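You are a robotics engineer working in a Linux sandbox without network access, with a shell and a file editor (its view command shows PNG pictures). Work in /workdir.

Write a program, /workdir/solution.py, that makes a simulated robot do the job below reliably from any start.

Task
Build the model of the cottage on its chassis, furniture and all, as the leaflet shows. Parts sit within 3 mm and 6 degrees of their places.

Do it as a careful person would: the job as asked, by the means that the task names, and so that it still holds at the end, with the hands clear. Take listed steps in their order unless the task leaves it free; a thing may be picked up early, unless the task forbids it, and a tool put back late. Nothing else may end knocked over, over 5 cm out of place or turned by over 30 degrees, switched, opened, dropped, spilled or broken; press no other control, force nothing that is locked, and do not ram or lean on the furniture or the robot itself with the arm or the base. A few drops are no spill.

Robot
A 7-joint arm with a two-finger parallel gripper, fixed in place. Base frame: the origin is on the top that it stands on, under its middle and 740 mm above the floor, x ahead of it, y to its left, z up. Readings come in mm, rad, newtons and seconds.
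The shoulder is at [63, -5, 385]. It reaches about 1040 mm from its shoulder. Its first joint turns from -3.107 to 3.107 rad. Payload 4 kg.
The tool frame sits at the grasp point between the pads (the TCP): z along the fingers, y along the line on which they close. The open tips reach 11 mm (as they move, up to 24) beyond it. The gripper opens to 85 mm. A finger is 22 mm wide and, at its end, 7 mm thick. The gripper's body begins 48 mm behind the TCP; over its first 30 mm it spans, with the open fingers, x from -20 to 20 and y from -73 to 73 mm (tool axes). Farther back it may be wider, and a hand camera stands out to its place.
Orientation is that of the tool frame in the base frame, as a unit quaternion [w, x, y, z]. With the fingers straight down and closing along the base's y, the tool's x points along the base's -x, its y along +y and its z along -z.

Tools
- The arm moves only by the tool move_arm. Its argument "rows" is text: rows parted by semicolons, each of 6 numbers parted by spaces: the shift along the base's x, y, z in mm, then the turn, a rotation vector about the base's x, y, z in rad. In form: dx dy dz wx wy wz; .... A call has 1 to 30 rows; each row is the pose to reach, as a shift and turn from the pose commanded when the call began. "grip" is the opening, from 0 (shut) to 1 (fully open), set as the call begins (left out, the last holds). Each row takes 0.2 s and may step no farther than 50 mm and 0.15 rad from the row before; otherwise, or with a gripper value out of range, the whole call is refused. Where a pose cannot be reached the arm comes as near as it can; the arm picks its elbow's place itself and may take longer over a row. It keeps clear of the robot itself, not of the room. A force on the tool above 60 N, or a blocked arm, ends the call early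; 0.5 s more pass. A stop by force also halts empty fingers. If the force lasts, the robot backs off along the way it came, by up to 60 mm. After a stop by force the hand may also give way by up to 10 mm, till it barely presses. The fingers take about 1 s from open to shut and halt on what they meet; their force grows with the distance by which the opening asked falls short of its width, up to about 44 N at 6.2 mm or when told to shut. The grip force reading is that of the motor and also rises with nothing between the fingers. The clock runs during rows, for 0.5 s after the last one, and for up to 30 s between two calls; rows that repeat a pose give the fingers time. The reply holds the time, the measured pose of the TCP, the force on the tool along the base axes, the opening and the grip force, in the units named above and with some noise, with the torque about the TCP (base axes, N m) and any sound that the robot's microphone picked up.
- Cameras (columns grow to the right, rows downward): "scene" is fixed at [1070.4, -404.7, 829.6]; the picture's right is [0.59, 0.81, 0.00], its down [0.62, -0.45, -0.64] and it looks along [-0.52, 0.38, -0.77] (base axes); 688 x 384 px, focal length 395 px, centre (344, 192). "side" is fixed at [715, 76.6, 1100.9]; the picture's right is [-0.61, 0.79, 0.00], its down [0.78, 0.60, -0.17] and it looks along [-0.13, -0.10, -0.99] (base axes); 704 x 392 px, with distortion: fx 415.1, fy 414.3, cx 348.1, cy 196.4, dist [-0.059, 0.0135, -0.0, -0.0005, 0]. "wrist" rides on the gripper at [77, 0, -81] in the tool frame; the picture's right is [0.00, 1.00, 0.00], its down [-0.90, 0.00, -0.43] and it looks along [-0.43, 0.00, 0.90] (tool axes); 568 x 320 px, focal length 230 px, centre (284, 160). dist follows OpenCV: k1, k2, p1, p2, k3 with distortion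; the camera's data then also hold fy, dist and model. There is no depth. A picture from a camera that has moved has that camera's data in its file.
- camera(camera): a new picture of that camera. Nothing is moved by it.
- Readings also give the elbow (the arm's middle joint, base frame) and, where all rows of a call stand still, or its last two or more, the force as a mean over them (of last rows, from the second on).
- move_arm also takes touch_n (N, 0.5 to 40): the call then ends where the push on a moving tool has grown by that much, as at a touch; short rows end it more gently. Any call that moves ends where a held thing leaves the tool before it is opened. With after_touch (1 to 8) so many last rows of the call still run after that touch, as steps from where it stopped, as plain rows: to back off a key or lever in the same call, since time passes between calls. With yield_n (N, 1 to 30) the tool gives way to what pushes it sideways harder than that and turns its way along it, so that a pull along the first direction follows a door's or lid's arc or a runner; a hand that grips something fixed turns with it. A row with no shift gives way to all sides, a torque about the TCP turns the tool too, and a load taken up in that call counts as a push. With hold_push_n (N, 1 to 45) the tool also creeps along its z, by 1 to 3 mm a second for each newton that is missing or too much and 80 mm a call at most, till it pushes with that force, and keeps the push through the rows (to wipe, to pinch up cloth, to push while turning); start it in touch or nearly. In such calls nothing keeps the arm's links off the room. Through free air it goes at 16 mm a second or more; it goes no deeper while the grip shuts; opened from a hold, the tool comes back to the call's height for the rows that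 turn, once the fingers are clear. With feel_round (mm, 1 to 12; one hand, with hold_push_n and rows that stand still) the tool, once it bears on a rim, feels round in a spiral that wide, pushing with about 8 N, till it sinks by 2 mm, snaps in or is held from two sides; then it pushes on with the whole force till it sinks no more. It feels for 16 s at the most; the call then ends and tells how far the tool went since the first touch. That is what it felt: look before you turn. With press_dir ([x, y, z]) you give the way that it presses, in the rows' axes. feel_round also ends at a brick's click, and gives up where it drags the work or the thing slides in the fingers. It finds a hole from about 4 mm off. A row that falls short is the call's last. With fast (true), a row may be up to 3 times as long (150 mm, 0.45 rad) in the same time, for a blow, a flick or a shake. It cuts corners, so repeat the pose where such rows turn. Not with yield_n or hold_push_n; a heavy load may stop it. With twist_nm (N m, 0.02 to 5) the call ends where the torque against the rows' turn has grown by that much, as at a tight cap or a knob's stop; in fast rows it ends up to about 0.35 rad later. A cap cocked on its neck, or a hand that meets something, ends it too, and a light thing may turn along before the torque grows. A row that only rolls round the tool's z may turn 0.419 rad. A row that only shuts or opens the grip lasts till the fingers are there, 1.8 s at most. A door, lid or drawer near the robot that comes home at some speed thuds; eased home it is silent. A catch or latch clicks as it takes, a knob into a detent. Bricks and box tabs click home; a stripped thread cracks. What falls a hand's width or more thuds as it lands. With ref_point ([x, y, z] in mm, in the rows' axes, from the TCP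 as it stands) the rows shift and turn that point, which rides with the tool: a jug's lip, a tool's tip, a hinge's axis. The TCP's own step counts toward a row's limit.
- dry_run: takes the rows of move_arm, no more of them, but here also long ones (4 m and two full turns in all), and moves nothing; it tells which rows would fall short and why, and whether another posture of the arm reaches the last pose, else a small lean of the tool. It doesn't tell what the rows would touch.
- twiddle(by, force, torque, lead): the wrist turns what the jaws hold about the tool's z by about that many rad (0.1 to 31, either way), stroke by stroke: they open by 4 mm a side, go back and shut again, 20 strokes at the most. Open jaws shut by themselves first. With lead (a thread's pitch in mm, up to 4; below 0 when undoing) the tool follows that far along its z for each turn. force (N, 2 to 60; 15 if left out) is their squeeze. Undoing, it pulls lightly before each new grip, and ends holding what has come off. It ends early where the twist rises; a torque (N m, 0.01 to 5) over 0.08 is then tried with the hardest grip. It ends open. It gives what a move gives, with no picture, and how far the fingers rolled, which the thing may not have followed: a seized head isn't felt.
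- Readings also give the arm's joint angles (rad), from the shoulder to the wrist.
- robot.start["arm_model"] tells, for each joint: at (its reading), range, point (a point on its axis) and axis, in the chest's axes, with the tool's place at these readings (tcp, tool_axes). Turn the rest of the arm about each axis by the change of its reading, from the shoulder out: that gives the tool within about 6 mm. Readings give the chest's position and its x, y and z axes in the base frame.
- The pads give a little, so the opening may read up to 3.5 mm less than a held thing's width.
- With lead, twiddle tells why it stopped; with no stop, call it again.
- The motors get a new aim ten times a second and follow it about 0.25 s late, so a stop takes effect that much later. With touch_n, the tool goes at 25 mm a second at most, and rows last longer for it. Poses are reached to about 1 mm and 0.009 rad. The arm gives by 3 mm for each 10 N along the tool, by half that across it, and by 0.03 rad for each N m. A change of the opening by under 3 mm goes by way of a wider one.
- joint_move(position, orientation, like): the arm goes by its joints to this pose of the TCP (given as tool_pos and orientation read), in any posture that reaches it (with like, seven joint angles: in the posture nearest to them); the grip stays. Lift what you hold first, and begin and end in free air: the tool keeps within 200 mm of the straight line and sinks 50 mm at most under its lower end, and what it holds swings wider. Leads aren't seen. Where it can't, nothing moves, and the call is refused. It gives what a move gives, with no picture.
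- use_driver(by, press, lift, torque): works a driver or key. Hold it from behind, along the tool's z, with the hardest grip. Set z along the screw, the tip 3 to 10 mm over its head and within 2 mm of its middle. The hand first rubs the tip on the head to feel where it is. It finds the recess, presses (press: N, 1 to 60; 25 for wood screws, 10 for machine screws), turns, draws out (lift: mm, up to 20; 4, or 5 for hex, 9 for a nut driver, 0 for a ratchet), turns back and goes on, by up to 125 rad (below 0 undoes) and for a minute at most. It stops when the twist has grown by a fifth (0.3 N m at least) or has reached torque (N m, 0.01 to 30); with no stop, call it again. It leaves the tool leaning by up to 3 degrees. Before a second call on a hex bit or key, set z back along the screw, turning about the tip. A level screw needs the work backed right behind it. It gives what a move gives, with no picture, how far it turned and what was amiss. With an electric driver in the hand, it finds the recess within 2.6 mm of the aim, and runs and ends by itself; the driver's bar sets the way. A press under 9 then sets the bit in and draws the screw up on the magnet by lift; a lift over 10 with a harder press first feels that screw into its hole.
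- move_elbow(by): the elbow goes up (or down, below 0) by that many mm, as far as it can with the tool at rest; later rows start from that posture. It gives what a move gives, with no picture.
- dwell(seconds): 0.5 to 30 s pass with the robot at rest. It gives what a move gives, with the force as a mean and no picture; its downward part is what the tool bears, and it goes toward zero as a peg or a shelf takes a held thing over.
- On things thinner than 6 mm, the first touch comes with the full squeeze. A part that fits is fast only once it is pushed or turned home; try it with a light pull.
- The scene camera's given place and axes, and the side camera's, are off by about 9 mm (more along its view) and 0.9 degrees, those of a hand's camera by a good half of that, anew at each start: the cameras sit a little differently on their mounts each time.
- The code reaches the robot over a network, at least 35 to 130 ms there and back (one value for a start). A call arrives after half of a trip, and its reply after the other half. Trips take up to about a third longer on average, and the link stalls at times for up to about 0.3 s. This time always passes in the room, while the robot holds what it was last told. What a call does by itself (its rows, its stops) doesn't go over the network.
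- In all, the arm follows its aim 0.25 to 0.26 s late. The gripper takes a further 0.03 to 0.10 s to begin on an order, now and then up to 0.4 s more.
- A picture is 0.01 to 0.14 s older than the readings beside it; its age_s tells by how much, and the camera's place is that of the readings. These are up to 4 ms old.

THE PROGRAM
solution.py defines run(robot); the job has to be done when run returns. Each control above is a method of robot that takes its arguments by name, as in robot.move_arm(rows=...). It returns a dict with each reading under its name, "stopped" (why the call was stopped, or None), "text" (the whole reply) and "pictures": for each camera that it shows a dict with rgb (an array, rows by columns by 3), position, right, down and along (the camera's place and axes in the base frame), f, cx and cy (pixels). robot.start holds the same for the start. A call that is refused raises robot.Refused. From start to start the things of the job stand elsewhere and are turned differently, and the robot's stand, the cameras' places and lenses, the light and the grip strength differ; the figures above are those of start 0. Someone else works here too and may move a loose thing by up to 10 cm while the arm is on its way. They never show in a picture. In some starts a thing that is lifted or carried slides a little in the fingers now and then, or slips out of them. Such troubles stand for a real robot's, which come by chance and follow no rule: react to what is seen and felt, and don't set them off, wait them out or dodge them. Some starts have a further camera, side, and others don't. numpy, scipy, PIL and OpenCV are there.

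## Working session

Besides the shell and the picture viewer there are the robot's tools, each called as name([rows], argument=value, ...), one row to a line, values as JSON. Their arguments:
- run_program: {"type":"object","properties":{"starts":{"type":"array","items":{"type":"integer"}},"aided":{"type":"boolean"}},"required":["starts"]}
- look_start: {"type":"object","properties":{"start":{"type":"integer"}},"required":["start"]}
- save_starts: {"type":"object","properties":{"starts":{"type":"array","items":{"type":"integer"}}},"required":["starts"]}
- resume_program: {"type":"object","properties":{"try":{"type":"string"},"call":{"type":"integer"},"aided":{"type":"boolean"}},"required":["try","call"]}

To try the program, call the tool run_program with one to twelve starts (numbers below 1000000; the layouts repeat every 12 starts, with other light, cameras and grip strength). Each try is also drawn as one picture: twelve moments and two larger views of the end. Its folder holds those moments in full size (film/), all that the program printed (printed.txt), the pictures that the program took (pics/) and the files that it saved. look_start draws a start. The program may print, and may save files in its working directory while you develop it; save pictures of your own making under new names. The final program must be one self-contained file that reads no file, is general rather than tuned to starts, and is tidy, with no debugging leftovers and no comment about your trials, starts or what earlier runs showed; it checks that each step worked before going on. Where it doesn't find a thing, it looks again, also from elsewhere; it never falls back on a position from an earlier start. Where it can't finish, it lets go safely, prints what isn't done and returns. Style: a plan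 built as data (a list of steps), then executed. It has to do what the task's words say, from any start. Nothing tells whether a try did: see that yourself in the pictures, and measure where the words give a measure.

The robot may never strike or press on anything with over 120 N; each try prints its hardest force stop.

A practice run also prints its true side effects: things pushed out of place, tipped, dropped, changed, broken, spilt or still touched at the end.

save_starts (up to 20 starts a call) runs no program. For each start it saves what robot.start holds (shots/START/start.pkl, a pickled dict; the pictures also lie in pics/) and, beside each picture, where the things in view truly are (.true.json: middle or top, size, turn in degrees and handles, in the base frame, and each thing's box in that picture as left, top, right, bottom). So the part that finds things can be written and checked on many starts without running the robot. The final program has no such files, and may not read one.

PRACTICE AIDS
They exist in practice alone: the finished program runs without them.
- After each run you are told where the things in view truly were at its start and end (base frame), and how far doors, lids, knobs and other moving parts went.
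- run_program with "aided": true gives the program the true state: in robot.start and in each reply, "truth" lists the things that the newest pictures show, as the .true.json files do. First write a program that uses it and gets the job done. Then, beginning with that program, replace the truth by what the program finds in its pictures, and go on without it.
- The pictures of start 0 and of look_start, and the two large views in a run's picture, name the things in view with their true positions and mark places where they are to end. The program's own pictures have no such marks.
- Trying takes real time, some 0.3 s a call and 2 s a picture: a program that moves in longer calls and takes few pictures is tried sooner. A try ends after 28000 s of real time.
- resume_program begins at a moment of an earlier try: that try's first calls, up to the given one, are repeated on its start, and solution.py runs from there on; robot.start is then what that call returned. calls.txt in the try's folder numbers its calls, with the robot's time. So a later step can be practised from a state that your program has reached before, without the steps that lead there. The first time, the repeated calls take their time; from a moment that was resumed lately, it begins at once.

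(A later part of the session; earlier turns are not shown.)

View /workdir/runs/002_start7/pics/000_wrist.png

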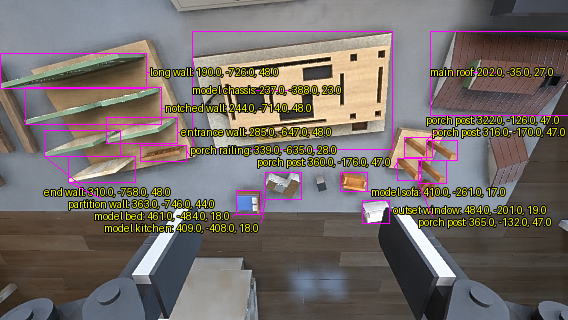

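View /tmp/m_side0.png

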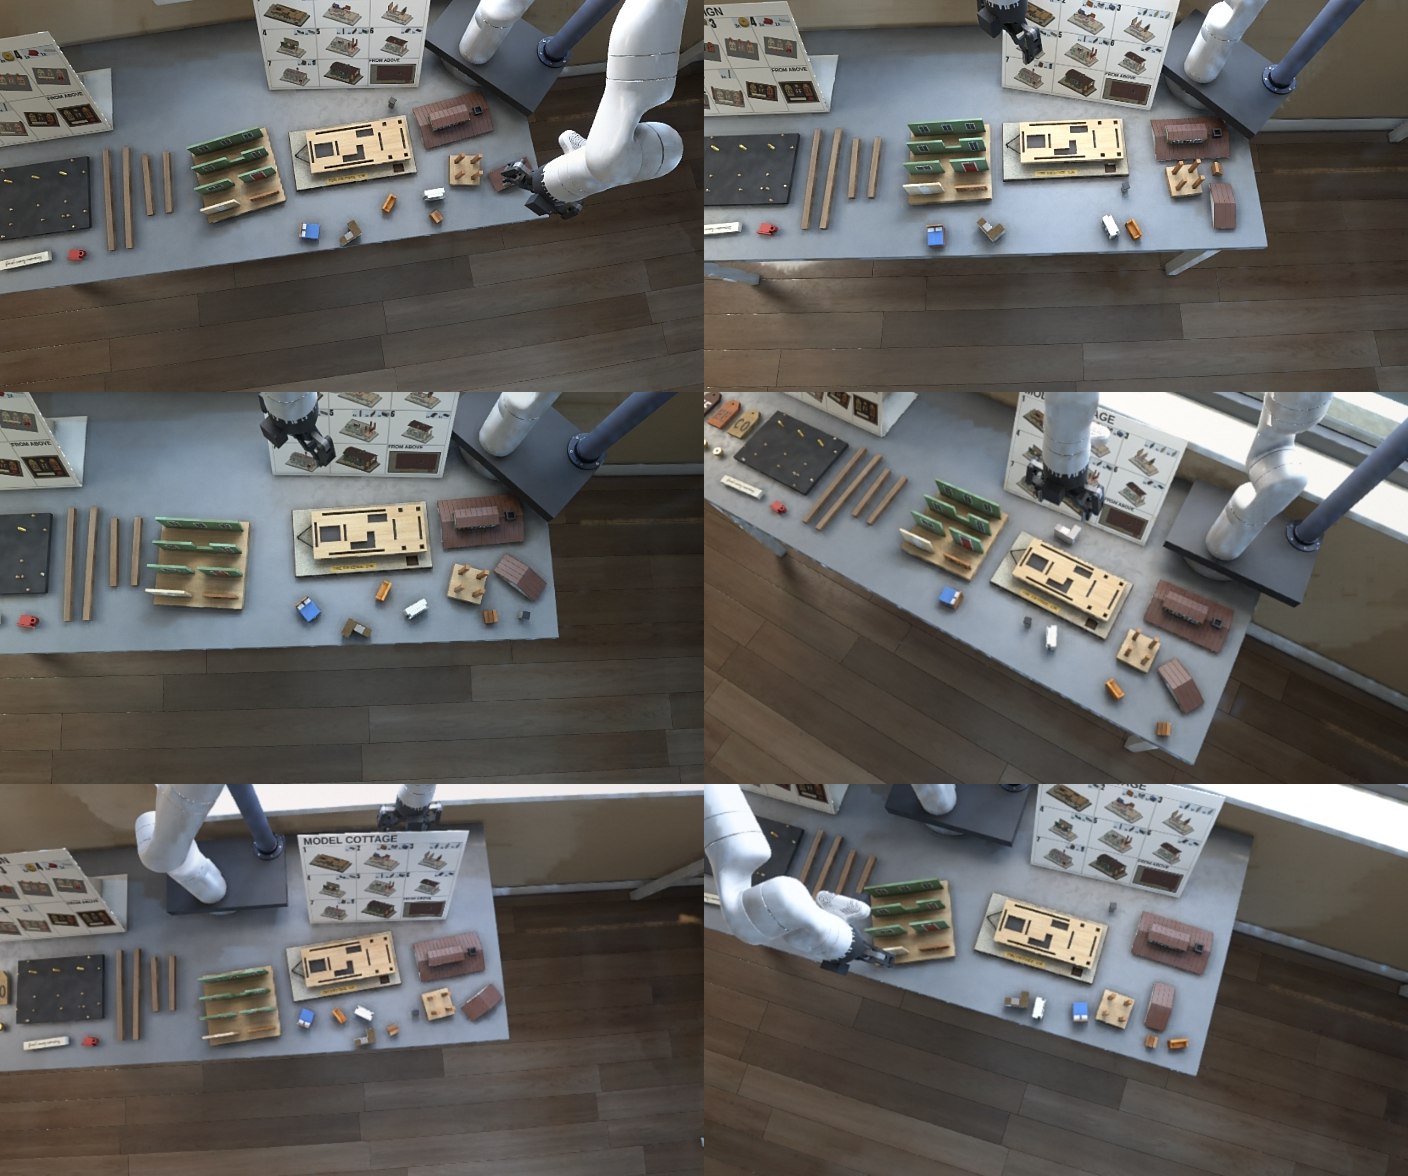

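View /tmp/m_wrist0.png

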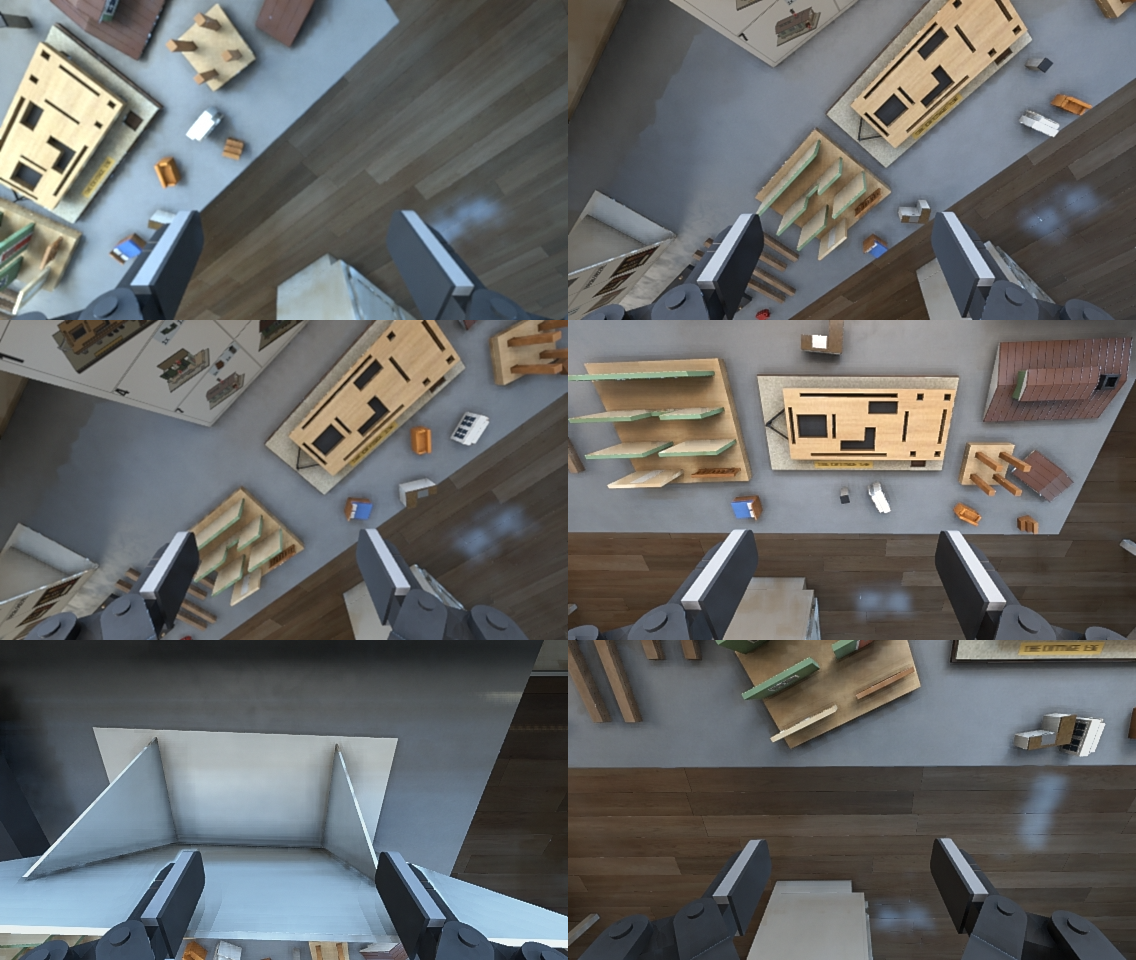

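```bash
mkdir -p /workdir/dev; cd /workdir; cat > dev/util.py <<'E'
import numpy as np, cv2, json, pickle, glob, os
def load(path):
    d=json.load(open(path.replace('.png','.json')))
    d={k:(np.array(v,float) if isinstance(v,list) else v) for k,v in d.items()}
    d['rgb']=cv2.imread(path)[:,:,::-1].copy()
    return d
def Rc(c): 
    R=np.array([c['right'],c['down'],c['along']],float)
    u,s,v=np.linalg.svd(R); return u@v
def proj(c,P):
    P=np.asarray(P,float); q=(P-c['position'])@Rc(c).T
    x=q[...,0]/q[...,2]; y=q[...,1]/q[...,2]
    if 'dist' in c:
        k1,k2,p1,p2,k3=c['dist']; r=x*x+y*y; s=1+k1*r+k2*r*r+k3*r**3
        x,y=x*s+2*p1*x*y+p2*(r+2*x*x), y*s+p1*(r+2*y*y)+2*p2*x*y
    return np.stack([c['cx']+c['f']*x,c['cy']+c.get('fy',c['f'])*y],-1)
def ray(c,uv):
    uv=np.asarray(uv,float)
    x=(uv[...,0]-c['cx'])/c['f']; y=(uv[...,1]-c['cy'])/c.get('fy',c['f'])
    if 'dist' in c:
        k1,k2,p1,p2,k3=c['dist']; x0,y0=x,y
        for _ in range(8):
            r=x*x+y*y; s=1+k1*r+k2*r*r+k3*r**3
            x,y=(x0-2*p1*x*y-p2*(r+2*x*x))/s,(y0-p1*(r+2*y*y)-2*p2*x*y)/s
    return np.stack([x,y,np.ones_like(x)],-1)@Rc(c)
def onz(c,uv,z):
    d=ray(c,uv); t=(z-c['position'][2])/d[...,2]
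    return c['position']+d*t[...,None]
def tri(cs,uvs):
    A=np.zeros((3,3));b=np.zeros(3)
    for c,uv in zip(cs,uvs):
        d=ray(c,uv); d/=np.linalg.norm(d); M=np.eye(3)-np.outer(d,d); A+=M; b+=M@c['position']
    return np.linalg.solve(A,b)
def save(path,rgb): cv2.imwrite(path,np.ascontiguousarray(rgb[:,:,::-1]))
def up(im,k): return cv2.resize(im,None,fx=k,fy=k,interpolation=cv2.INTER_CUBIC)
def mosaic(ims,n):
    h=max(i.shape[0] for i in ims); w=max(i.shape[1] for i in ims)
    ims=[np.pad(i,((0,h-i.shape[0]),(0,w-i.shape[1]),(0,0))) for i in ims]
    while len(ims)%n: ims.append(np.zeros_like(ims[0]))
    return np.vstack([np.hstack(ims[r:r+n]) for r in range(0,len(ims),n)])
E
python3 -c "
from dev.util import *
a=load('shots/4/pics/000_scene.png'); b=load('shots/4/pics/000_side.png')
# corners TL TR BR BL
A=[(172,109),(282,6),(322,113),(228,197)]
B=[(298,51),(469,46),(448,136),(305,139)]
for p,q in zip(A,B): print(tri([a,b],[p,q]))
import json,pickle
for i in range(8,12):
    t=json.load(open(f'shots/{i}/pics/000_scene.true.json'))
    print(i,[(x['name'][-7:],x['centre'][:2],x['yaw']) for x in t['things'] if x['name'] not in ('end wall','entrance wall','partition wall','porch railing','notched wall')])
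    s=pickle.load(open(f'shots/{i}/start.pkl','rb')); print(s['tool_pos'])
for i in range(12):
    s=pickle.load(open(f'shots/{i}/start.pkl','rb')); print(i,[(k,np.round(p['position']),p['f'],p.get('dist')) for k,p in s['pictures'].items()], s['joint angles'])
"
```

```text
[  2.9944689  282.30519273 244.01194457]
[ 26.20510955 709.00403661 249.72702478]
[ 107.14996832  777.43978136 -238.62697717]
[138.8917089  256.32072175 -27.4458125 ]
8 [('chassis', [236.0, -392.0], 89.0), ('ng wall', [157.0, -715.0], 80.0), (' window', [390.0, -286.0], -47.0), ('del bed', [434.0, -454.0], 124.0), ('kitchen', [389.0, -545.0], -168.0), ('el sofa', [303.0, -190.0], 5.0), ('ch post', [418.0, -166.0], 91.0), ('ch post', [374.0, -167.0], 91.0), ('ch post', [417.0, -122.0], 91.0), ('ch post', [373.0, -123.0], 91.0), ('in roof', [227.0, -57.0], 96.0)]
[499.2, -228.2, 263.7]
9 [('chassis', [218.0, -367.0], 93.0), ('ng wall', [170.0, -713.0], 100.0), (' window', [367.0, -368.0], -71.0), ('del bed', [362.0, -445.0], -174.0), ('kitchen', [437.0, -706.0], -1.0), ('el sofa', [438.0, -410.0], -31.0), ('ch post', [404.0, -189.0], 108.0), ('ch post', [362.0, -203.0], 108.0), ('ch post', [391.0, -147.0], 108.0), ('ch post', [349.0, -161.0], 108.0), ('in roof', [202.0, -34.0], 81.0)]
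[541.4, -82.1, 273.2]
10 [('chassis', [267.0, -322.0], 87.0), ('ng wall', [219.0, -637.0], 85.0), (' window', [430.0, -483.0], 180.0), ('del bed', [482.0, -735.0], -169.0), ('kitchen', [486.0, -176.0], -172.0), ('el sofa', [518.0, -311.0], -73.0), ('ch post', [474.0, -98.0], 83.0), ('ch post', [431.0, -93.0], 83.0), ('ch post', [479.0, -54.0], 83.0), ('ch post', [436.0, -49.0], 83.0), ('in roof', [227.0, -1.0], 118.0)]
[350.8, -278.3, 315.7]
11 [('chassis', [312.0, -345.0], 90.0), ('ng wall', [252.0, -636.0], 83.0), (' window', [183.0, -217.0], -152.0), ('del bed', [456.0, -464.0], 112.0), ('kitchen', [474.0, -315.0], 38.0), ('el sofa', [471.0, -202.0], 41.0), ('ch post', [418.0, -71.0], 73.0), ('ch post', [376.0, -58.0], 73.0), ('ch post', [431.0, -29.0], 73.0), ('ch post', [389.0, -16.0], 73.0), ('in roof', [238.0, -51.0], 80.0)]
[572.3, -195.5, 252.9]
0 [('scene', array([1070., -405.,  830.]), 394.7, None), ('wrist', array([317., 268., 388.]), 229.7, None), ('side', array([ 715.,   77., 1101.]), 415.1, array([-0.059 ,  0.0135, -0.    , -0.0005,  0.    ]))] [0.483, 0.401, -0.265, 1.712, 0.119, 1.044, 2.353]
1 [('scene', array([261., 723., 741.]), 434.8, None), ('wrist', array([ 402., -257.,  440.]), 229.7, None), ('side', array([ 827.,  185., 1081.]), 438.9, array([-0.059 ,  0.0135, -0.    , -0.0005,  0.    ]))] [-0.269, 0.487, 0.454, 1.41, -0.215, 1.293, -2.405]
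2 [('scene', array([1386., -217., 1140.]), 527.5, None), ('wrist', array([ 378., -220.,  436.]), 229.7, None), ('side', array([ 662.,   83., 1116.]), 468.6, array([-0.059 ,  0.0135, -0.    , -0.0005,  0.    ]))] [-0.169, 0.403, 0.497, 1.564, -0.201, 1.225, -2.44]
3 [('scene', array([ 779., -768.,  932.]), 492.4, None), ('wrist', array([ 212., -329.,  429.]), 229.7, None), ('side', array([ 700., -134., 1073.]), 453.4, array([-0.059 ,  0.0135, -0.    , -0.0005,  0.    ]))] [-0.887, 0.279, 0.103, 1.73, -0.031, 1.134, -2.143]
4 [('scene', array([ 769., -214., 1214.]), 524.8, None), ('wrist', array([-78., 544., 333.]), 229.7, None), ('side', array([ 462.,  375., 1096.]), 364.4, array([-0.059 ,  0.0135, -0.    , -0.0005,  0.    ]))] [1.703, 0.693, 0.044, 1.367, -0.031, 1.084, 1.487]
5 [('scene', array([1109., 1098., 1033.]), 527.5, None), ('wrist', array([438.,  52., 370.]), 229.7, None), ('side', array([ 575.,  452., 1146.]), 433.0, array([-0.059 ,  0.0135, -0.    , -0.0005,  0.    ]))] [-0.52, 0.717, -1.073, 1.625, 0.667, 1.21, 2.443]
6 [('scene', array([1586., -440.,  821.]), 527.5, None), ('wrist', array([ 409., -331.,  407.]), 229.7, None), ('side', array([ 804.,  274., 1073.]), 445.7, array([-0.059 ,  0.0135, -0.    , -0.0005,  0.    ]))] [-0.482, 0.614, 0.33, 1.283, -0.197, 1.276, -2.328]
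7 [('scene', array([813., 340., 698.]), 452.7, None), ('wrist', array([ 159., -403.,  439.]), 229.7, None), ('side', array([ 578., -544., 1120.]), 425.1, array([-0.059 ,  0.0135, -0.    , -0.0005,  0.    ]))] [-1.121, 0.351, 0.054, 1.588, -0.021, 1.203, -1.962]
8 [('scene', array([  852., -1007.,   705.]), 527.5, None), ('wrist', array([ 422., -228.,  346.]), 229.7, None), ('side', array([ 200., -424., 1113.]), 447.6, array([-0.059 ,  0.0135, -0.    , -0.0005,  0.    ]))] [-0.154, 0.606, 0.527, 1.567, -0.335, 1.059, -2.374]
9 [('scene', array([  884., -1681.,  1113.]), 527.5, None), ('wrist', array([465., -82., 355.]), 229.7, None), ('side', array([ 530., -442., 1114.]), 498.6, array([-0.059 ,  0.0135, -0.    , -0.0005,  0.    ]))] [0.339, 0.651, 0.84, 1.587, -0.52, 1.14, -2.52]
10 [('scene', array([ 884., -990.,  734.]), 448.1, None), ('wrist', array([ 274., -278.,  398.]), 229.7, None), ('side', array([ 747., -517., 1092.]), 367.8, array([-0.059 ,  0.0135, -0.    , -0.0005,  0.    ]))] [-0.71, 0.316, 0.075, 1.785, -0.026, 1.04, -2.347]
11 [('scene', array([ 692., -824.,  908.]), 421.1, None), ('wrist', array([ 495., -195.,  334.]), 229.7, None), ('side', array([ 751.,  -26., 1370.]), 499.6, array([-0.059 ,  0.0135, -0.    , -0.0005,  0.    ]))] [-0.003, 0.761, 0.672, 1.374, -0.483, 1.173, -2.414]
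```

```bash
cd /workdir; cat > dev/head.py <<'E'
import numpy as np, cv2, json, pickle, os, sys
from scipy.spatial.transform import Rotation as Rot
def qR(q): return Rot.from_quat([q[1],q[2],q[3],q[0]]).as_matrix()
def Rq(R):
    q=Rot.from_matrix(R).as_quat(); return [q[3],q[0],q[1],q[2]]
def Rz(a): return Rot.from_rotvec([0,0,np.radians(a)]).as_matrix()
def Ry(a): return Rot.from_rotvec([0,np.radians(a),0]).as_matrix()
def Rx(a): return Rot.from_rotvec([np.radians(a),0,0]).as_matrix()
DOWN=np.diag([-1.,1,-1])
CAM=np.array([77.,0,-81])
class Arm:
    def __init__(s,robot):
        s.r=robot; s.last=robot.start
        s.p=np.array(robot.start['tool_pos'],float); s.R=qR(robot.start['orientation'])
    def go(s,p=None,R=None,step=45,**kw):
        p=s.p if p is None else np.array(p,float); R=s.R if R is None else R
        d=p-s.p; w=Rot.from_matrix(R@s.R.T).as_rotvec()
        n=max(1,int(np.ceil(max(np.linalg.norm(d)/step,np.linalg.norm(w)/0.14))))
        rows=';'.join(' '.join('%.4f'%v for v in np.r_[d,w]*(i+1)/n) for i in range(n))
        s.last=s.r.move_arm(rows=rows,**kw); s.p=p; s.R=R
        e=np.array(s.last['tool_pos'])-p; ew=Rot.from_matrix(qR(s.last['orientation'])@R.T).as_rotvec()
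        print('go',np.round(p),'err',np.round(e,1),np.round(ew,4),s.last['stopped'],list(s.last.get('pictures',{})),s.last['joint angles'],s.last['time_s'])
        return s.last
    def shot(s): 
        r=s.r.camera(camera='wrist'); return r
E
cat dev/head.py > solution.py; cat >> solution.py <<'E'
def run(robot):
    print(os.getcwd(), os.listdir('.'), os.path.exists('/workdir/dev/head.py'), dir(robot))
    a=Arm(robot)
    r=a.go(a.p+[0,0,130]); print(r['text']); print(r.keys())
    a.go([300,480,380])
    a.go(R=Rz(90)@DOWN); a.go(R=Rz(179)@DOWN)
    R=Ry(40)@Rz(180)@DOWN
    print(R)
    n=np.array([.907,0,.42])
    for k,(x,z) in enumerate([(30,200),(70,120),(110,45)]):
        for y in ([370,490,610] if k%2==0 else [610,490,370]):
            c=np.array([x+(y-490)*.06,y,z])+n*160
            a.go(c-R@CAM,R); r=a.shot()
    print(r['text'])
    a.go([300,480,300],R)
    a.go(R=Rz(179)@DOWN)
    a.go(R=Rz(90)@DOWN)
    a.go(R=DOWN)
E
```

```text
(no output)
```

run_program(starts=[4], aided=true)

```text
start 4: the program ran to its end; ended at 34 s after 26 calls; force stops 0; side effects: none; picture: runs/003_start4/film.png
truly, at the start (base frame, mm): model chassis middle [298.0, 364.0, 23.0], turned 96.0 degrees; long wall middle [312.0, 44.0, 48.0], turned 95.0 degrees; notched wall middle [367.0, 49.0, 48.0], turned 95.0 degrees; end wall middle [426.0, -3.0, 48.0], turned 95.0 degrees; entrance wall middle [417.0, 111.0, 48.0], turned 95.0 degrees; partition wall middle [481.0, 2.0, 44.0], turned 95.0 degrees; porch railing middle [472.0, 115.0, 28.0], turned 95.0 degrees; outset window middle [444.0, 416.0, 19.0], turned 60.0 degrees; model bed middle [448.0, 245.0, 18.0], turned 156.0 degrees; model kitchen middle [515.0, 412.0, 18.0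], turned 98.0 degrees; model sofa middle [447.0, 344.0, 17.0], turned -146.0 degrees; porch post middle [459.0, 621.0, 47.0], turned 101.0 degrees; porch post middle [416.0, 613.0, 47.0], turned 101.0 degrees; porch post middle [451.0, 664.0, 47.0], turned 101.0 degrees; porch post middle [408.0, 656.0, 47.0], turned 101.0 degrees; main roof middle [292.0, 687.0, 27.0], turned 97.0 degrees
truly, at the end (base frame, mm): model chassis middle [298.0, 364.0, 23.0], turned 96.0 degrees; long wall middle [312.0, 44.0, 48.0], turned 95.0 degrees; notched wall middle [367.0, 49.0, 48.0], turned 95.0 degrees; end wall middle [426.0, -3.0, 48.0], turned 95.0 degrees; entrance wall middle [417.0, 111.0, 48.0], turned 95.0 degrees; partition wall middle [481.0, 2.0, 44.0], turned 95.0 degrees; porch railing middle [472.0, 115.0, 28.0], turned 95.0 degrees; outset window middle [444.0, 416.0, 19.0], turned 60.0 degrees; model bed middle [448.0, 245.0, 18.0], turned 156.0 degrees; model kitchen middle [515.0, 412.0, 18.0], turned 98.0 degrees; model sofa middle [447.0, 344.0, 17.0], turned -146.0 degrees; porch post middle [459.0, 621.0, 47.0], turned 101.0 degrees; porch post middle [416.0, 613.0, 47.0], turned 101.0 degrees; porch post middle [451.0, 664.0, 47.0], turned 101.0 degrees; porch post middle [408.0, 656.0, 47.0], turned 101.0 degrees; main roof middle [292.0, 687.0, 27.0], turned 97.0 degrees
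time_s', 'tool_pos', 'orientation', 'ft_force', 'moment', 'grip_width', 'grip_force', 'joint angles', 'elbow', "joints allow a turn about the tool's z of", 'chest position', 'chest axes', 'truth', 'pictures'])
go [300. 480. 380.] err [-3.1 -1.5  0.7] [0.002 0.004 0.   ] None [] [1.159, 0.56, 0.096, 1.175, -0.056, 1.41, 2.073] 3.2
go [300. 480. 380.] err [ 1.1 -0.1 -0.4] [-0.0028  0.     -0.0028] None [] [0.588, 0.874, -1.292, 1.133, 0.834, 1.653, 3.058] 7.2
go [300. 480. 380.] err [-1.5 -0.4 -0.3] [ 0.0022  0.0021 -1.3152] None [] [0.623, 1.213, -1.953, 1.147, 1.372, 2.049, 3.063] 8.6
[[ 7.66044443e-01 -9.38133875e-17 -6.42787610e-01]
 [-1.22464680e-16 -1.00000000e+00  0.00000000e+00]
 [-6.42787610e-01  7.87187789e-17 -7.66044443e-01]]
go [ 57. 370. 255.] err [-0.1  0.4 -0.7] [-8.4670e-01 -9.0000e-04 -1.0111e+00] None [] [0.4, 1.588, -1.913, 1.888, 0.972, 1.414, 2.615] 11.3
go [ 64. 490. 255.] err [-1.3  0.9  0.3] [-0.8454 -0.0029 -1.0139] None [] [0.62, 1.573, -1.883, 1.482, 1.014, 1.499, 2.793] 13.3
go [ 71. 610. 255.] err [-0.7  0.2  5. ] [-8.4300e-01  4.0000e-04 -1.0075e+00] None [] [0.881, 1.527, -1.868, 0.934, 1.04, 1.627, 3.054] 14.7
go [111. 610. 175.] err [-12.4   2.7  28.9] [-0.8423  0.0032 -1.0122] None [] [1.002, 1.812, -2.494, 0.92, 1.658, 1.932, 3.061] 16.5
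go [104. 490. 175.] err [-12.6  -0.9  25.7] [-0.837   0.0032 -1.0164] None [] [0.646, 1.827, -2.112, 1.489, 1.281, 1.707, 2.782] 17.7
go [ 97. 370. 175.] err [-14.1  -0.6  23.7] [-0.8378  0.0039 -1.0173] None [] [0.414, 1.862, -2.054, 1.895, 1.183, 1.635, 2.599] 18.9
go [137. 370. 100.] err [-13.8  -0.4  25. ] [-0.8455  0.008  -1.0074] None [] [0.309, 1.963, -1.92, 1.813, 1.264, 1.632, 2.826] 20.0
go [144. 490. 100.] err [-14.9   0.8  21.6] [-0.8419  0.0032 -1.0106] None [] [0.56, 1.883, -1.943, 1.407, 1.292, 1.623, 2.997] 21.3
go [151. 610. 100.] err [-18.  -62.2  20.6] [-0.8423  0.0032 -1.0122] None [] [0.819, 2.009, -2.402, 1.178, 1.639, 1.909, 3.065] 23.1
taken
go [300. 480. 300.] err [-20.3 -63.7  26.1] [-0.8447 -0.0022 -1.0173] None [] [0.414, 1.573, -2.204, 1.15, 1.065, 2.051, 3.065] 25.9
go [300. 480. 300.] err [-16.8 -63.7  24.3] [ 0.0065  0.0042 -1.3223] None [] [0.421, 1.201, -1.843, 1.515, 1.204, 1.84, 2.904] 28.4
go [300. 480. 300.] err [-17.4 -62.8  23.1] [ 0.003  -0.003  -1.3221] None [] [0.387, 0.974, -1.534, 1.511, 0.977, 1.574, 1.503] 31.4
go [300. 480. 300.] err [-17.2 -63.9  22.9] [-0.0065 -0.0043 -1.3198] None [] [0.435, 0.764, -1.199, 1.506, 0.717, 1.372, 0.134] 34.3
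```

```bash
cd /workdir; ls -R runs/003_start4 | head -60; head -c 3000 runs/003_start4/printed.txt; cat runs/003_start4/calls.txt | cut -c1-200 | head
```

```text
runs/003_start4:
calls.txt
film
film.png
pics
printed.txt
solution.py

runs/003_start4/film:
00_0s.png
01_7s.png
02_7s.png
03_13s.png
04_13s.png
05_19s.png
06_19s.png
07_26s.png
08_26s.png
09_31s.png
10_31s.png
11_34s.png

runs/003_start4/pics:
000_scene.json
000_scene.png
000_side.json
000_side.png
000_wrist.json
000_wrist.png
007_wrist.json
007_wrist.png
010_wrist.json
010_wrist.png
012_wrist.json
012_wrist.png
014_wrist.json
014_wrist.png
016_wrist.json
016_wrist.png
019_wrist.json
019_wrist.png
021_wrist.json
021_wrist.png
023_wrist.json
023_wrist.png
025_wrist.json
025_wrist.png
/workdir/runs/003_start4 ['.link', 'solution.py', 'printed.txt', 'pics'] True ['Refused', '__class__', '__delattr__', '__dict__', '__dir__', '__doc__', '__eq__', '__firstlineno__', '__format__', '__ge__', '__getattr__', '__getattribute__', '__getstate__', '__gt__', '__hash__', '__init__', '__init_subclass__', '__le__', '__lt__', '__module__', '__ne__', '__new__', '__reduce__', '__reduce_ex__', '__repr__', '__setattr__', '__sizeof__', '__static_attributes__', '__str__', '__subclasshook__', '__weakref__', '_answer', '_n', 'start']
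go [ -0. 544. 381.] err [-0.2 -1.6  1.4] [0.002 0.    0.   ] None [] [1.705, 0.586, 0.049, 1.122, -0.028, 1.431, 1.48] 1.2
time_s: 1.2
tool_pos: [-0.3, 541.9, 382.6]
orientation: [0.0, 0.0, 1.0, 0.001]
ft_force: [0.4, 0.0, -0.4]
moment: [-0.01, -0.01, 0.02]
grip_width: 85.4
grip_force: 0.0
joint angles: [1.705, 0.586, 0.049, 1.122, -0.028, 1.431, 1.48]
elbow: [33.5, 231.6, 733.9]
joints allow a turn about the tool's z of: [0.349, -1.745]
chest position: [-0.2, 0.0, 385.0]
chest axes: [[1.0, 0.0, 0.0], [0.0, 1.0, 0.0], [0.0, 0.0, 1.0]]
dict_keys(['stopped', 'text', 'time_s', 'tool_pos', 'orientation', 'ft_force', 'moment', 'grip_width', 'grip_force', 'joint angles', 'elbow', "joints allow a turn about the tool's z of", 'chest position', 'chest axes', 'truth', 'pictures'])
go [300. 480. 380.] err [-3.1 -1.5  0.7] [0.002 0.004 0.   ] None [] [1.159, 0.56, 0.096, 1.175, -0.056, 1.41, 2.073] 3.2
go [300. 480. 380.] err [ 1.1 -0.1 -0.4] [-0.0028  0.     -0.0028] None [] [0.588, 0.874, -1.292, 1.133, 0.834, 1.653, 3.058] 7.2
go [300. 480. 380.] err [-1.5 -0.4 -0.3] [ 0.0022  0.0021 -1.3152] None [] [0.623, 1.213, -1.953, 1.147, 1.372, 2.049, 3.063] 8.6
[[ 7.66044443e-01 -9.38133875e-17 -6.42787610e-01]
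 [-1.22464680e-16 -1.00000000e+00  0.00000000e+00]
 [-6.42787610e-01  7.87187789e-17 -7.66044443e-01]]
go [ 57. 370. 255.] err [-0.1  0.4 -0.7] [-8.4670e-01 -9.0000e-04 -1.0111e+00] None [] [0.4, 1.588, -1.913, 1.888, 0.972, 1.414, 2.615] 11.3
go [ 64. 490. 255.] err [-1.3  0.9  0.3] [-0.8454 -0.0029 -1.0139] None [] [0.62, 1.573, -1.883, 1.482, 1.014, 1.499, 2.793] 13.3
go [ 71. 610. 255.] err [-0.7  0.2  5. ] [-8.4300e-01  4.0000e-04 -1.0075e+00] None [] [0.881, 1.527, -1.868, 0.934, 1.04, 1.627, 3.054] 14.7
go [111. 610. 175.] err [-12.4   2.7  28.9] [-0.8423  0.0032 -1.0122] None [] [1.002, 1.812, -2.494, 0.92, 1.658, 1.932, 3.061] 16.5
go [104. 490. 175.] err [-12.6  -0.9  25.7] [-0.837   0.0032 -1.0164] None [] [0.646, 1.827, -2.112, 1.489, 1.281, 1.707, 2.782] 17.7
go [ 97. 370. 175.] err [-14.1  -0.6  23.7] [-0.8378  0.0039 -1.0173] None [] [0.414, 1.862, -2.054, 1.895, 1.183, 1.635, 2.599] 18.9
go [137. 370. 100.] err [-13.8  -0.4  25. ] [-0.8455  0.008  -1.0074] None [] [0.309, 1.963, -1.92, 1.813, 1.264, 1.632, 2.826] 20.0
go [144. 490. 100.] err [-14.9   0.8  21.6] [-0.8419  0.0032 -1.0106] None [] [0.56, 1.883, -1.943, 1.407, 1.292, 1.623, 2.997] 21.3
go [151. 610. 100.] err [-18.  -62.2  20.6] [-0.8423  0.0032 -1.0121 1.2 s move_arm
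2 3.2 s move_arm
3 7.2 s move_arm
4 8.6 s move_arm
5 11.3 s move_arm
6 11.4 s camera
7 13.3 s move_arm
8 13.4 s camera
9 14.7 s move_arm
10 14.7 s camera
```

View /workdir/runs/003_start4/film.png

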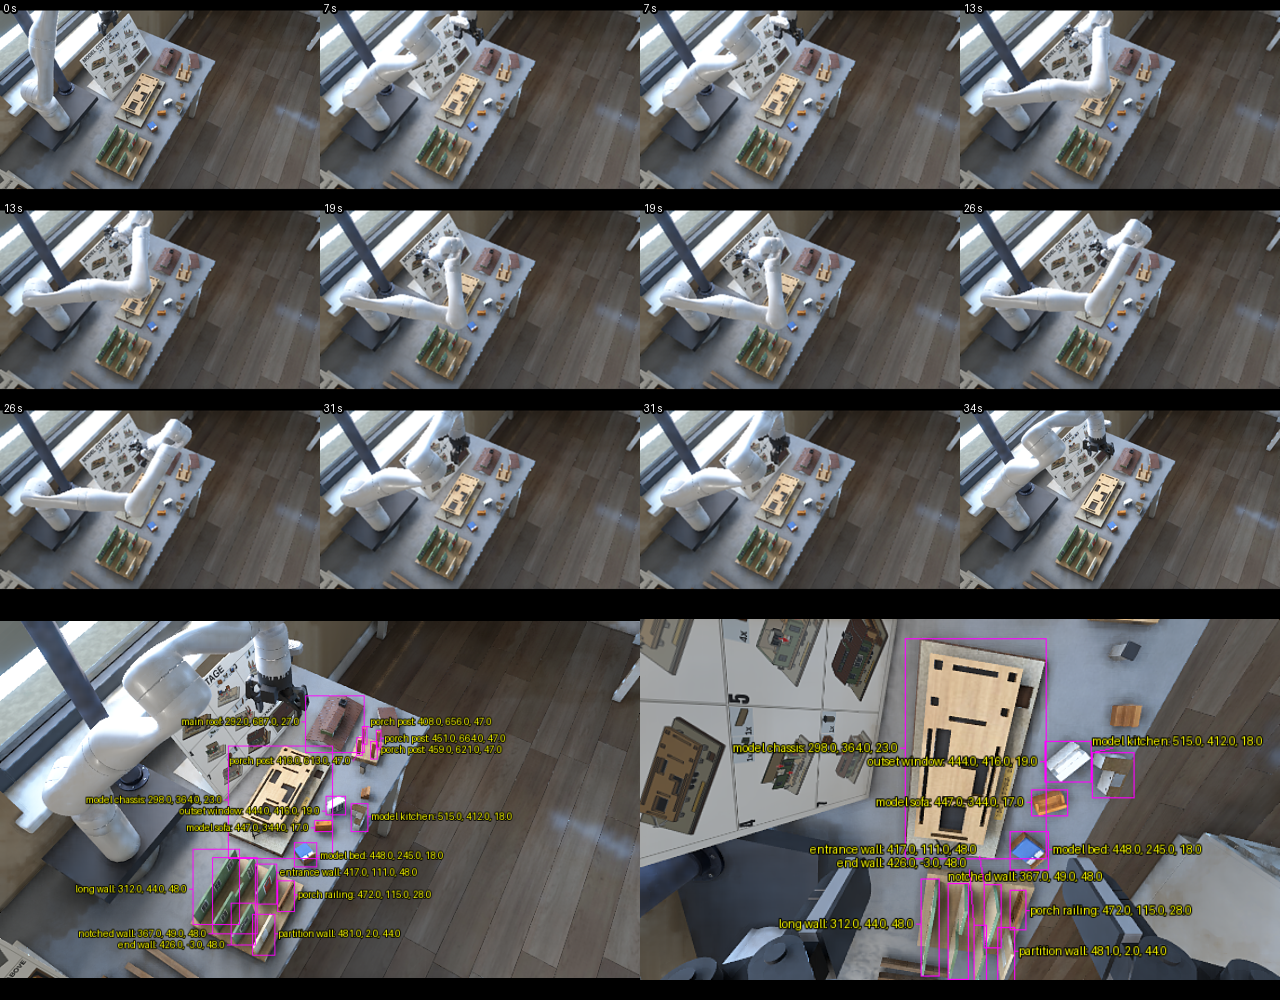

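```bash
cd /workdir; cat dev/head.py > solution.py; cat >> solution.py <<'E'
def run(robot):
    a=Arm(robot)
    r=a.go(a.p+[0,0,130])
    a.go([300,480,380])
    a.go(R=Rz(-90)@DOWN); a.go(R=Rz(-180)@DOWN)
    R=Ry(40)@Rz(180)@DOWN
    n=np.array([.907,0,.42])
    for k,(x,z) in enumerate([(35,190),(72,115),(110,45)]):
        for y in ([350,490,630] if k%2==0 else [630,490,350]):
            c=np.array([x+(y-490)*.06,y,z])+n*150
            a.go(c-R@CAM,R); r=a.shot()
    a.go([300,480,300],R)
    a.go(R=Rz(180)@DOWN)
E
```

```text
(no output)
```

run_program(starts=[4])

```text
start 4: the program ran to its end; ended at 29 s after 24 calls; force stops 0; side effects: none; picture: runs/004_start4/film.png
truly, at the start (base frame, mm): model chassis middle [298.0, 364.0, 23.0], turned 96.0 degrees; long wall middle [312.0, 44.0, 48.0], turned 95.0 degrees; notched wall middle [367.0, 49.0, 48.0], turned 95.0 degrees; end wall middle [426.0, -3.0, 48.0], turned 95.0 degrees; entrance wall middle [417.0, 111.0, 48.0], turned 95.0 degrees; partition wall middle [481.0, 2.0, 44.0], turned 95.0 degrees; porch railing middle [472.0, 115.0, 28.0], turned 95.0 degrees; outset window middle [444.0, 416.0, 19.0], turned 60.0 degrees; model bed middle [448.0, 245.0, 18.0], turned 156.0 degrees; model kitchen middle [515.0, 412.0, 18.0], turned 98.0 degrees; model sofa middle [447.0, 344.0, 17.0], turned -146.0 degrees; porch post middle [459.0, 621.0, 47.0], turned 101.0 degrees; porch post middle [416.0, 613.0, 47.0], turned 101.0 degrees; porch post middle [451.0, 664.0, 47.0], turned 101.0 degrees; porch post middle [408.0, 656.0, 47.0], turned 101.0 degrees; main roof middle [292.0, 687.0, 27.0], turned 97.0 degrees
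truly, at the end (base frame, mm): model chassis middle [298.0, 364.0, 23.0], turned 96.0 degrees; long wall middle [312.0, 44.0, 48.0], turned 95.0 degrees; notched wall middle [367.0, 49.0, 48.0], turned 95.0 degrees; end wall middle [426.0, -3.0, 48.0], turned 95.0 degrees; entrance wall middle [417.0, 111.0, 48.0], turned 95.0 degrees; partition wall middle [481.0, 2.0, 44.0], turned 95.0 degrees; porch railing middle [472.0, 115.0, 28.0], turned 95.0 degrees; outset window middle [444.0, 416.0, 19.0], turned 60.0 degrees; model bed middle [448.0, 245.0, 18.0], turned 156.0 degrees; model kitchen middle [515.0, 412.0, 18.0], turned 98.0 degrees; model sofa middle [447.0, 344.0, 17.0], turned -146.0 degrees; porch post middle [459.0, 621.0, 47.0], turned 101.0 degrees; porch post middle [416.0, 613.0, 47.0], turned 101.0 degrees; porch post middle [451.0, 664.0, 47.0], turned 101.0 degrees; porch post middle [408.0, 656.0, 47.0], turned 101.0 degrees; main roof middle [292.0, 687.0, 27.0], turned 97.0 degrees
go [ -0. 544. 381.] err [-0.6 -1.7  1.3] [0.002 0.    0.   ] None [] [1.709, 0.586, 0.054, 1.122, -0.03, 1.431, 1.482] 1.2
go [300. 480. 380.] err [-4.5 -0.6  1.9] [0. 0. 0.] None [] [1.168, 0.559, 0.101, 1.173, -0.054, 1.412, 2.07] 3.9
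go [300. 480. 380.] err [ 1.3 -0.8 -0.4] [0.0028 0.     0.0014] None [] [1.346, 0.585, 0.459, 1.178, -0.25, 1.431, 0.653] 7.7
go [300. 480. 380.] err [ 1.1 -0.3 -0.6] [-0.002 -0.002 -0.002] None [] [1.52, 0.651, 0.822, 1.182, -0.459, 1.492, -0.773] 10.7
go [ 52. 350. 240.] err [0.2 0.1 1.1] [-0.0021  0.0023 -0.0056] None [] [1.457, 0.607, 0.553, 2.009, -0.883, 1.295, -0.36] 12.7
go [ 60. 490. 240.] err [-0.1  2.4  2. ] [-0.0068 -0.0021  0.0046] None [] [1.485, 0.819, 0.515, 1.518, -0.953, 1.466, -0.632] 14.1
go [ 68. 630. 240.] err [1.6 0.7 3.4] [-0.005  -0.0002  0.0039] None [] [1.414, 1.093, 0.471, 0.855, -1.025, 1.656, -0.979] 15.7
go [105. 630. 165.] err [2.4 2.6 5.3] [-0.0024  0.0042  0.0051] None [] [1.34, 1.223, 0.442, 0.798, -1.023, 1.613, -0.899] 16.8
go [ 97. 490. 165.] err [ 1.4 -1.9  1.7] [ 0.0038 -0.0002 -0.0014] None [] [1.389, 0.96, 0.482, 1.515, -0.986, 1.396, -0.485] 18.2
go [ 89. 350. 165.] err [-1.2  0.8 -1.4] [ 0.     -0.0002  0.    ] None [] [1.356, 0.817, 0.529, 1.979, -0.963, 1.241, -0.157] 20.4
go [127. 350.  95.] err [-0.6  0.1  0.1] [0.0007 0.0042 0.0019] None [] [1.248, 1.002, 0.492, 1.89, -1.011, 1.21, -0.035] 21.4
go [135. 490.  95.] err [-2.6 -0.1 -2.2] [-0.0061 -0.0002  0.0065] None [] [1.323, 1.127, 0.475, 1.421, -1.019, 1.375, -0.407] 22.8
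go [143. 630.  95.] err [-0.1  1.4 -2.5] [-0.0012 -0.0002  0.0026] None [] [1.279, 1.379, 0.459, 0.689, -1.052, 1.59, -0.845] 25.1
go [300. 480. 300.] err [-3.1 -0.7  1.7] [-0.0019 -0.0002  0.0007] None [] [1.028, 0.993, 0.534, 0.897, -0.852, 1.923, -0.634] 27.9
go [300. 480. 300.] err [ 0.2 -0.4  0.4] [ 0.     0.004 -0.004] None [] [1.552, 0.723, 0.84, 1.353, -0.538, 1.302, -0.7] 29.4
```

```bash
cd /workdir; cat > dev/leaf.py <<'E'
from util import *
fs=sorted(glob.glob('../runs/004_start4/pics/*_wrist.png'))[1:]
cs=[load(f) for f in fs]
save('/tmp/a.png',mosaic([c['rgb'][::-1,::-1] for c in cs],3))
E
cd dev; python3 leaf.py
```

```text
(no output)
```

View /tmp/a.png

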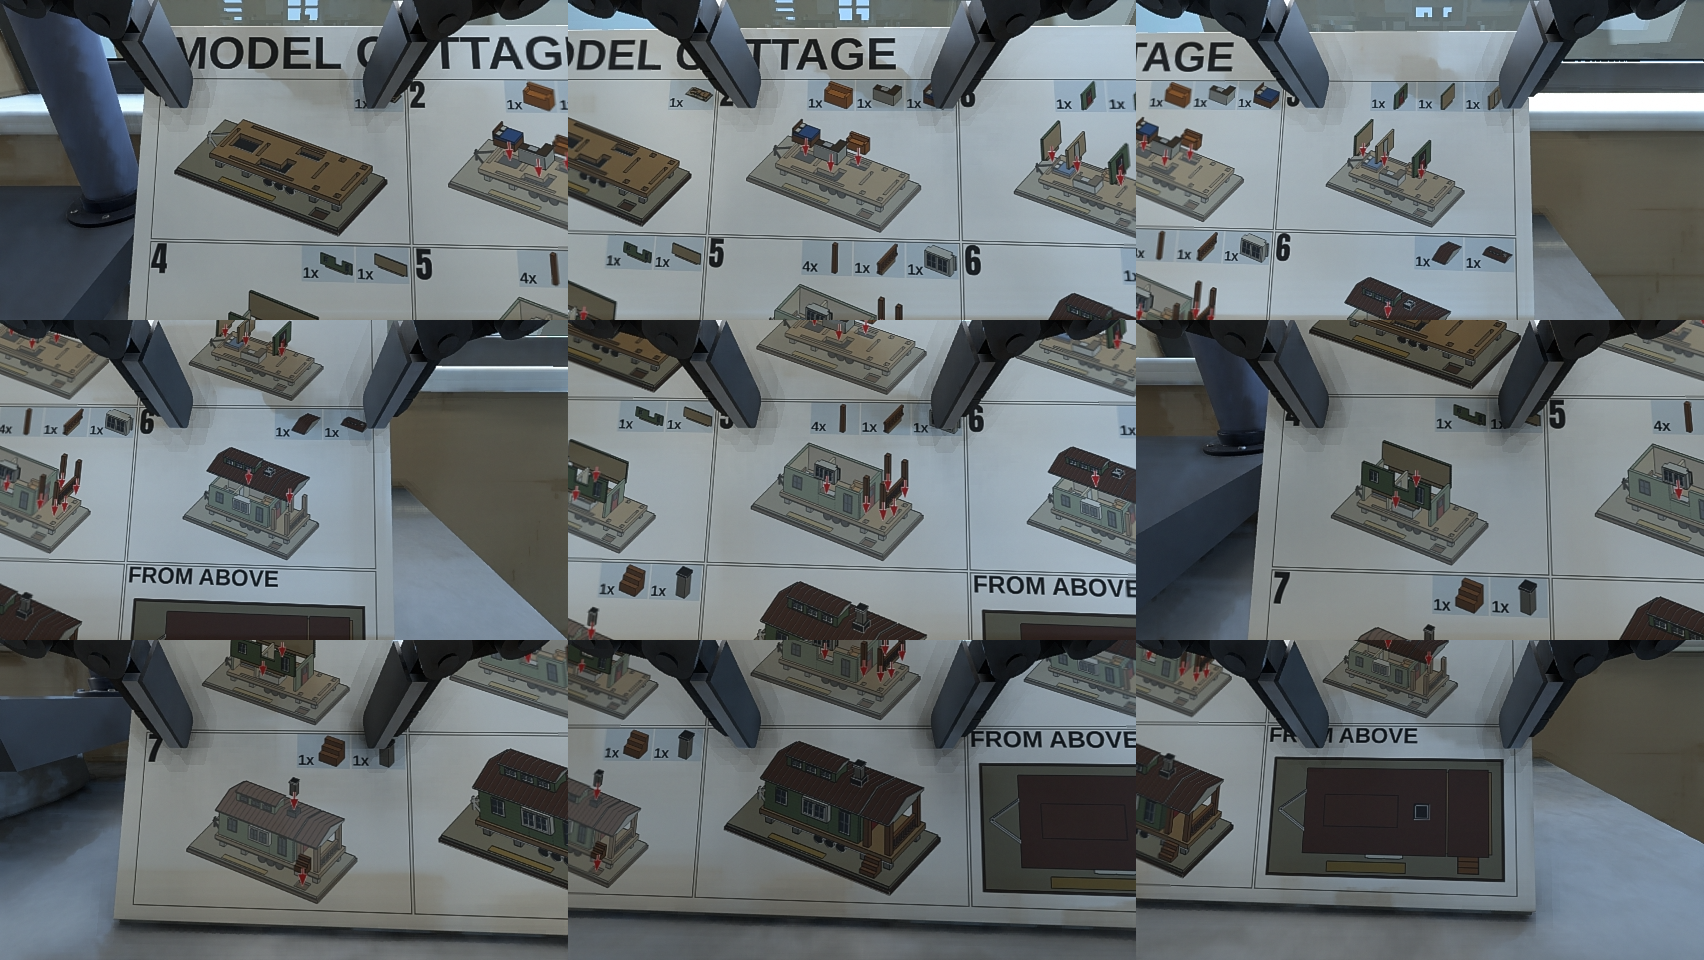

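```bash
cd /workdir/dev; python3 -c "
from util import *
a=cv2.imread('/tmp/a.png')[:,:,::-1]
def g(im): 
    im=up(im,4).astype(float); return (255*np.clip(im/170,0,1)**0.7).astype(np.uint8)
save('/tmp/b.png',mosaic([g(a[75:240,740:960]),g(a[75:240,1300:1520]),g(a[400:565,1310:1530]),g(a[400:565,740:960])],2))
save('/tmp/c.png',mosaic([g(a[400:565,160:380]),g(a[735:905,175:395]),g(a[735:900,720:945]),g(a[735:900,1262:1510])],2))
"
```

```text
(no output)
```

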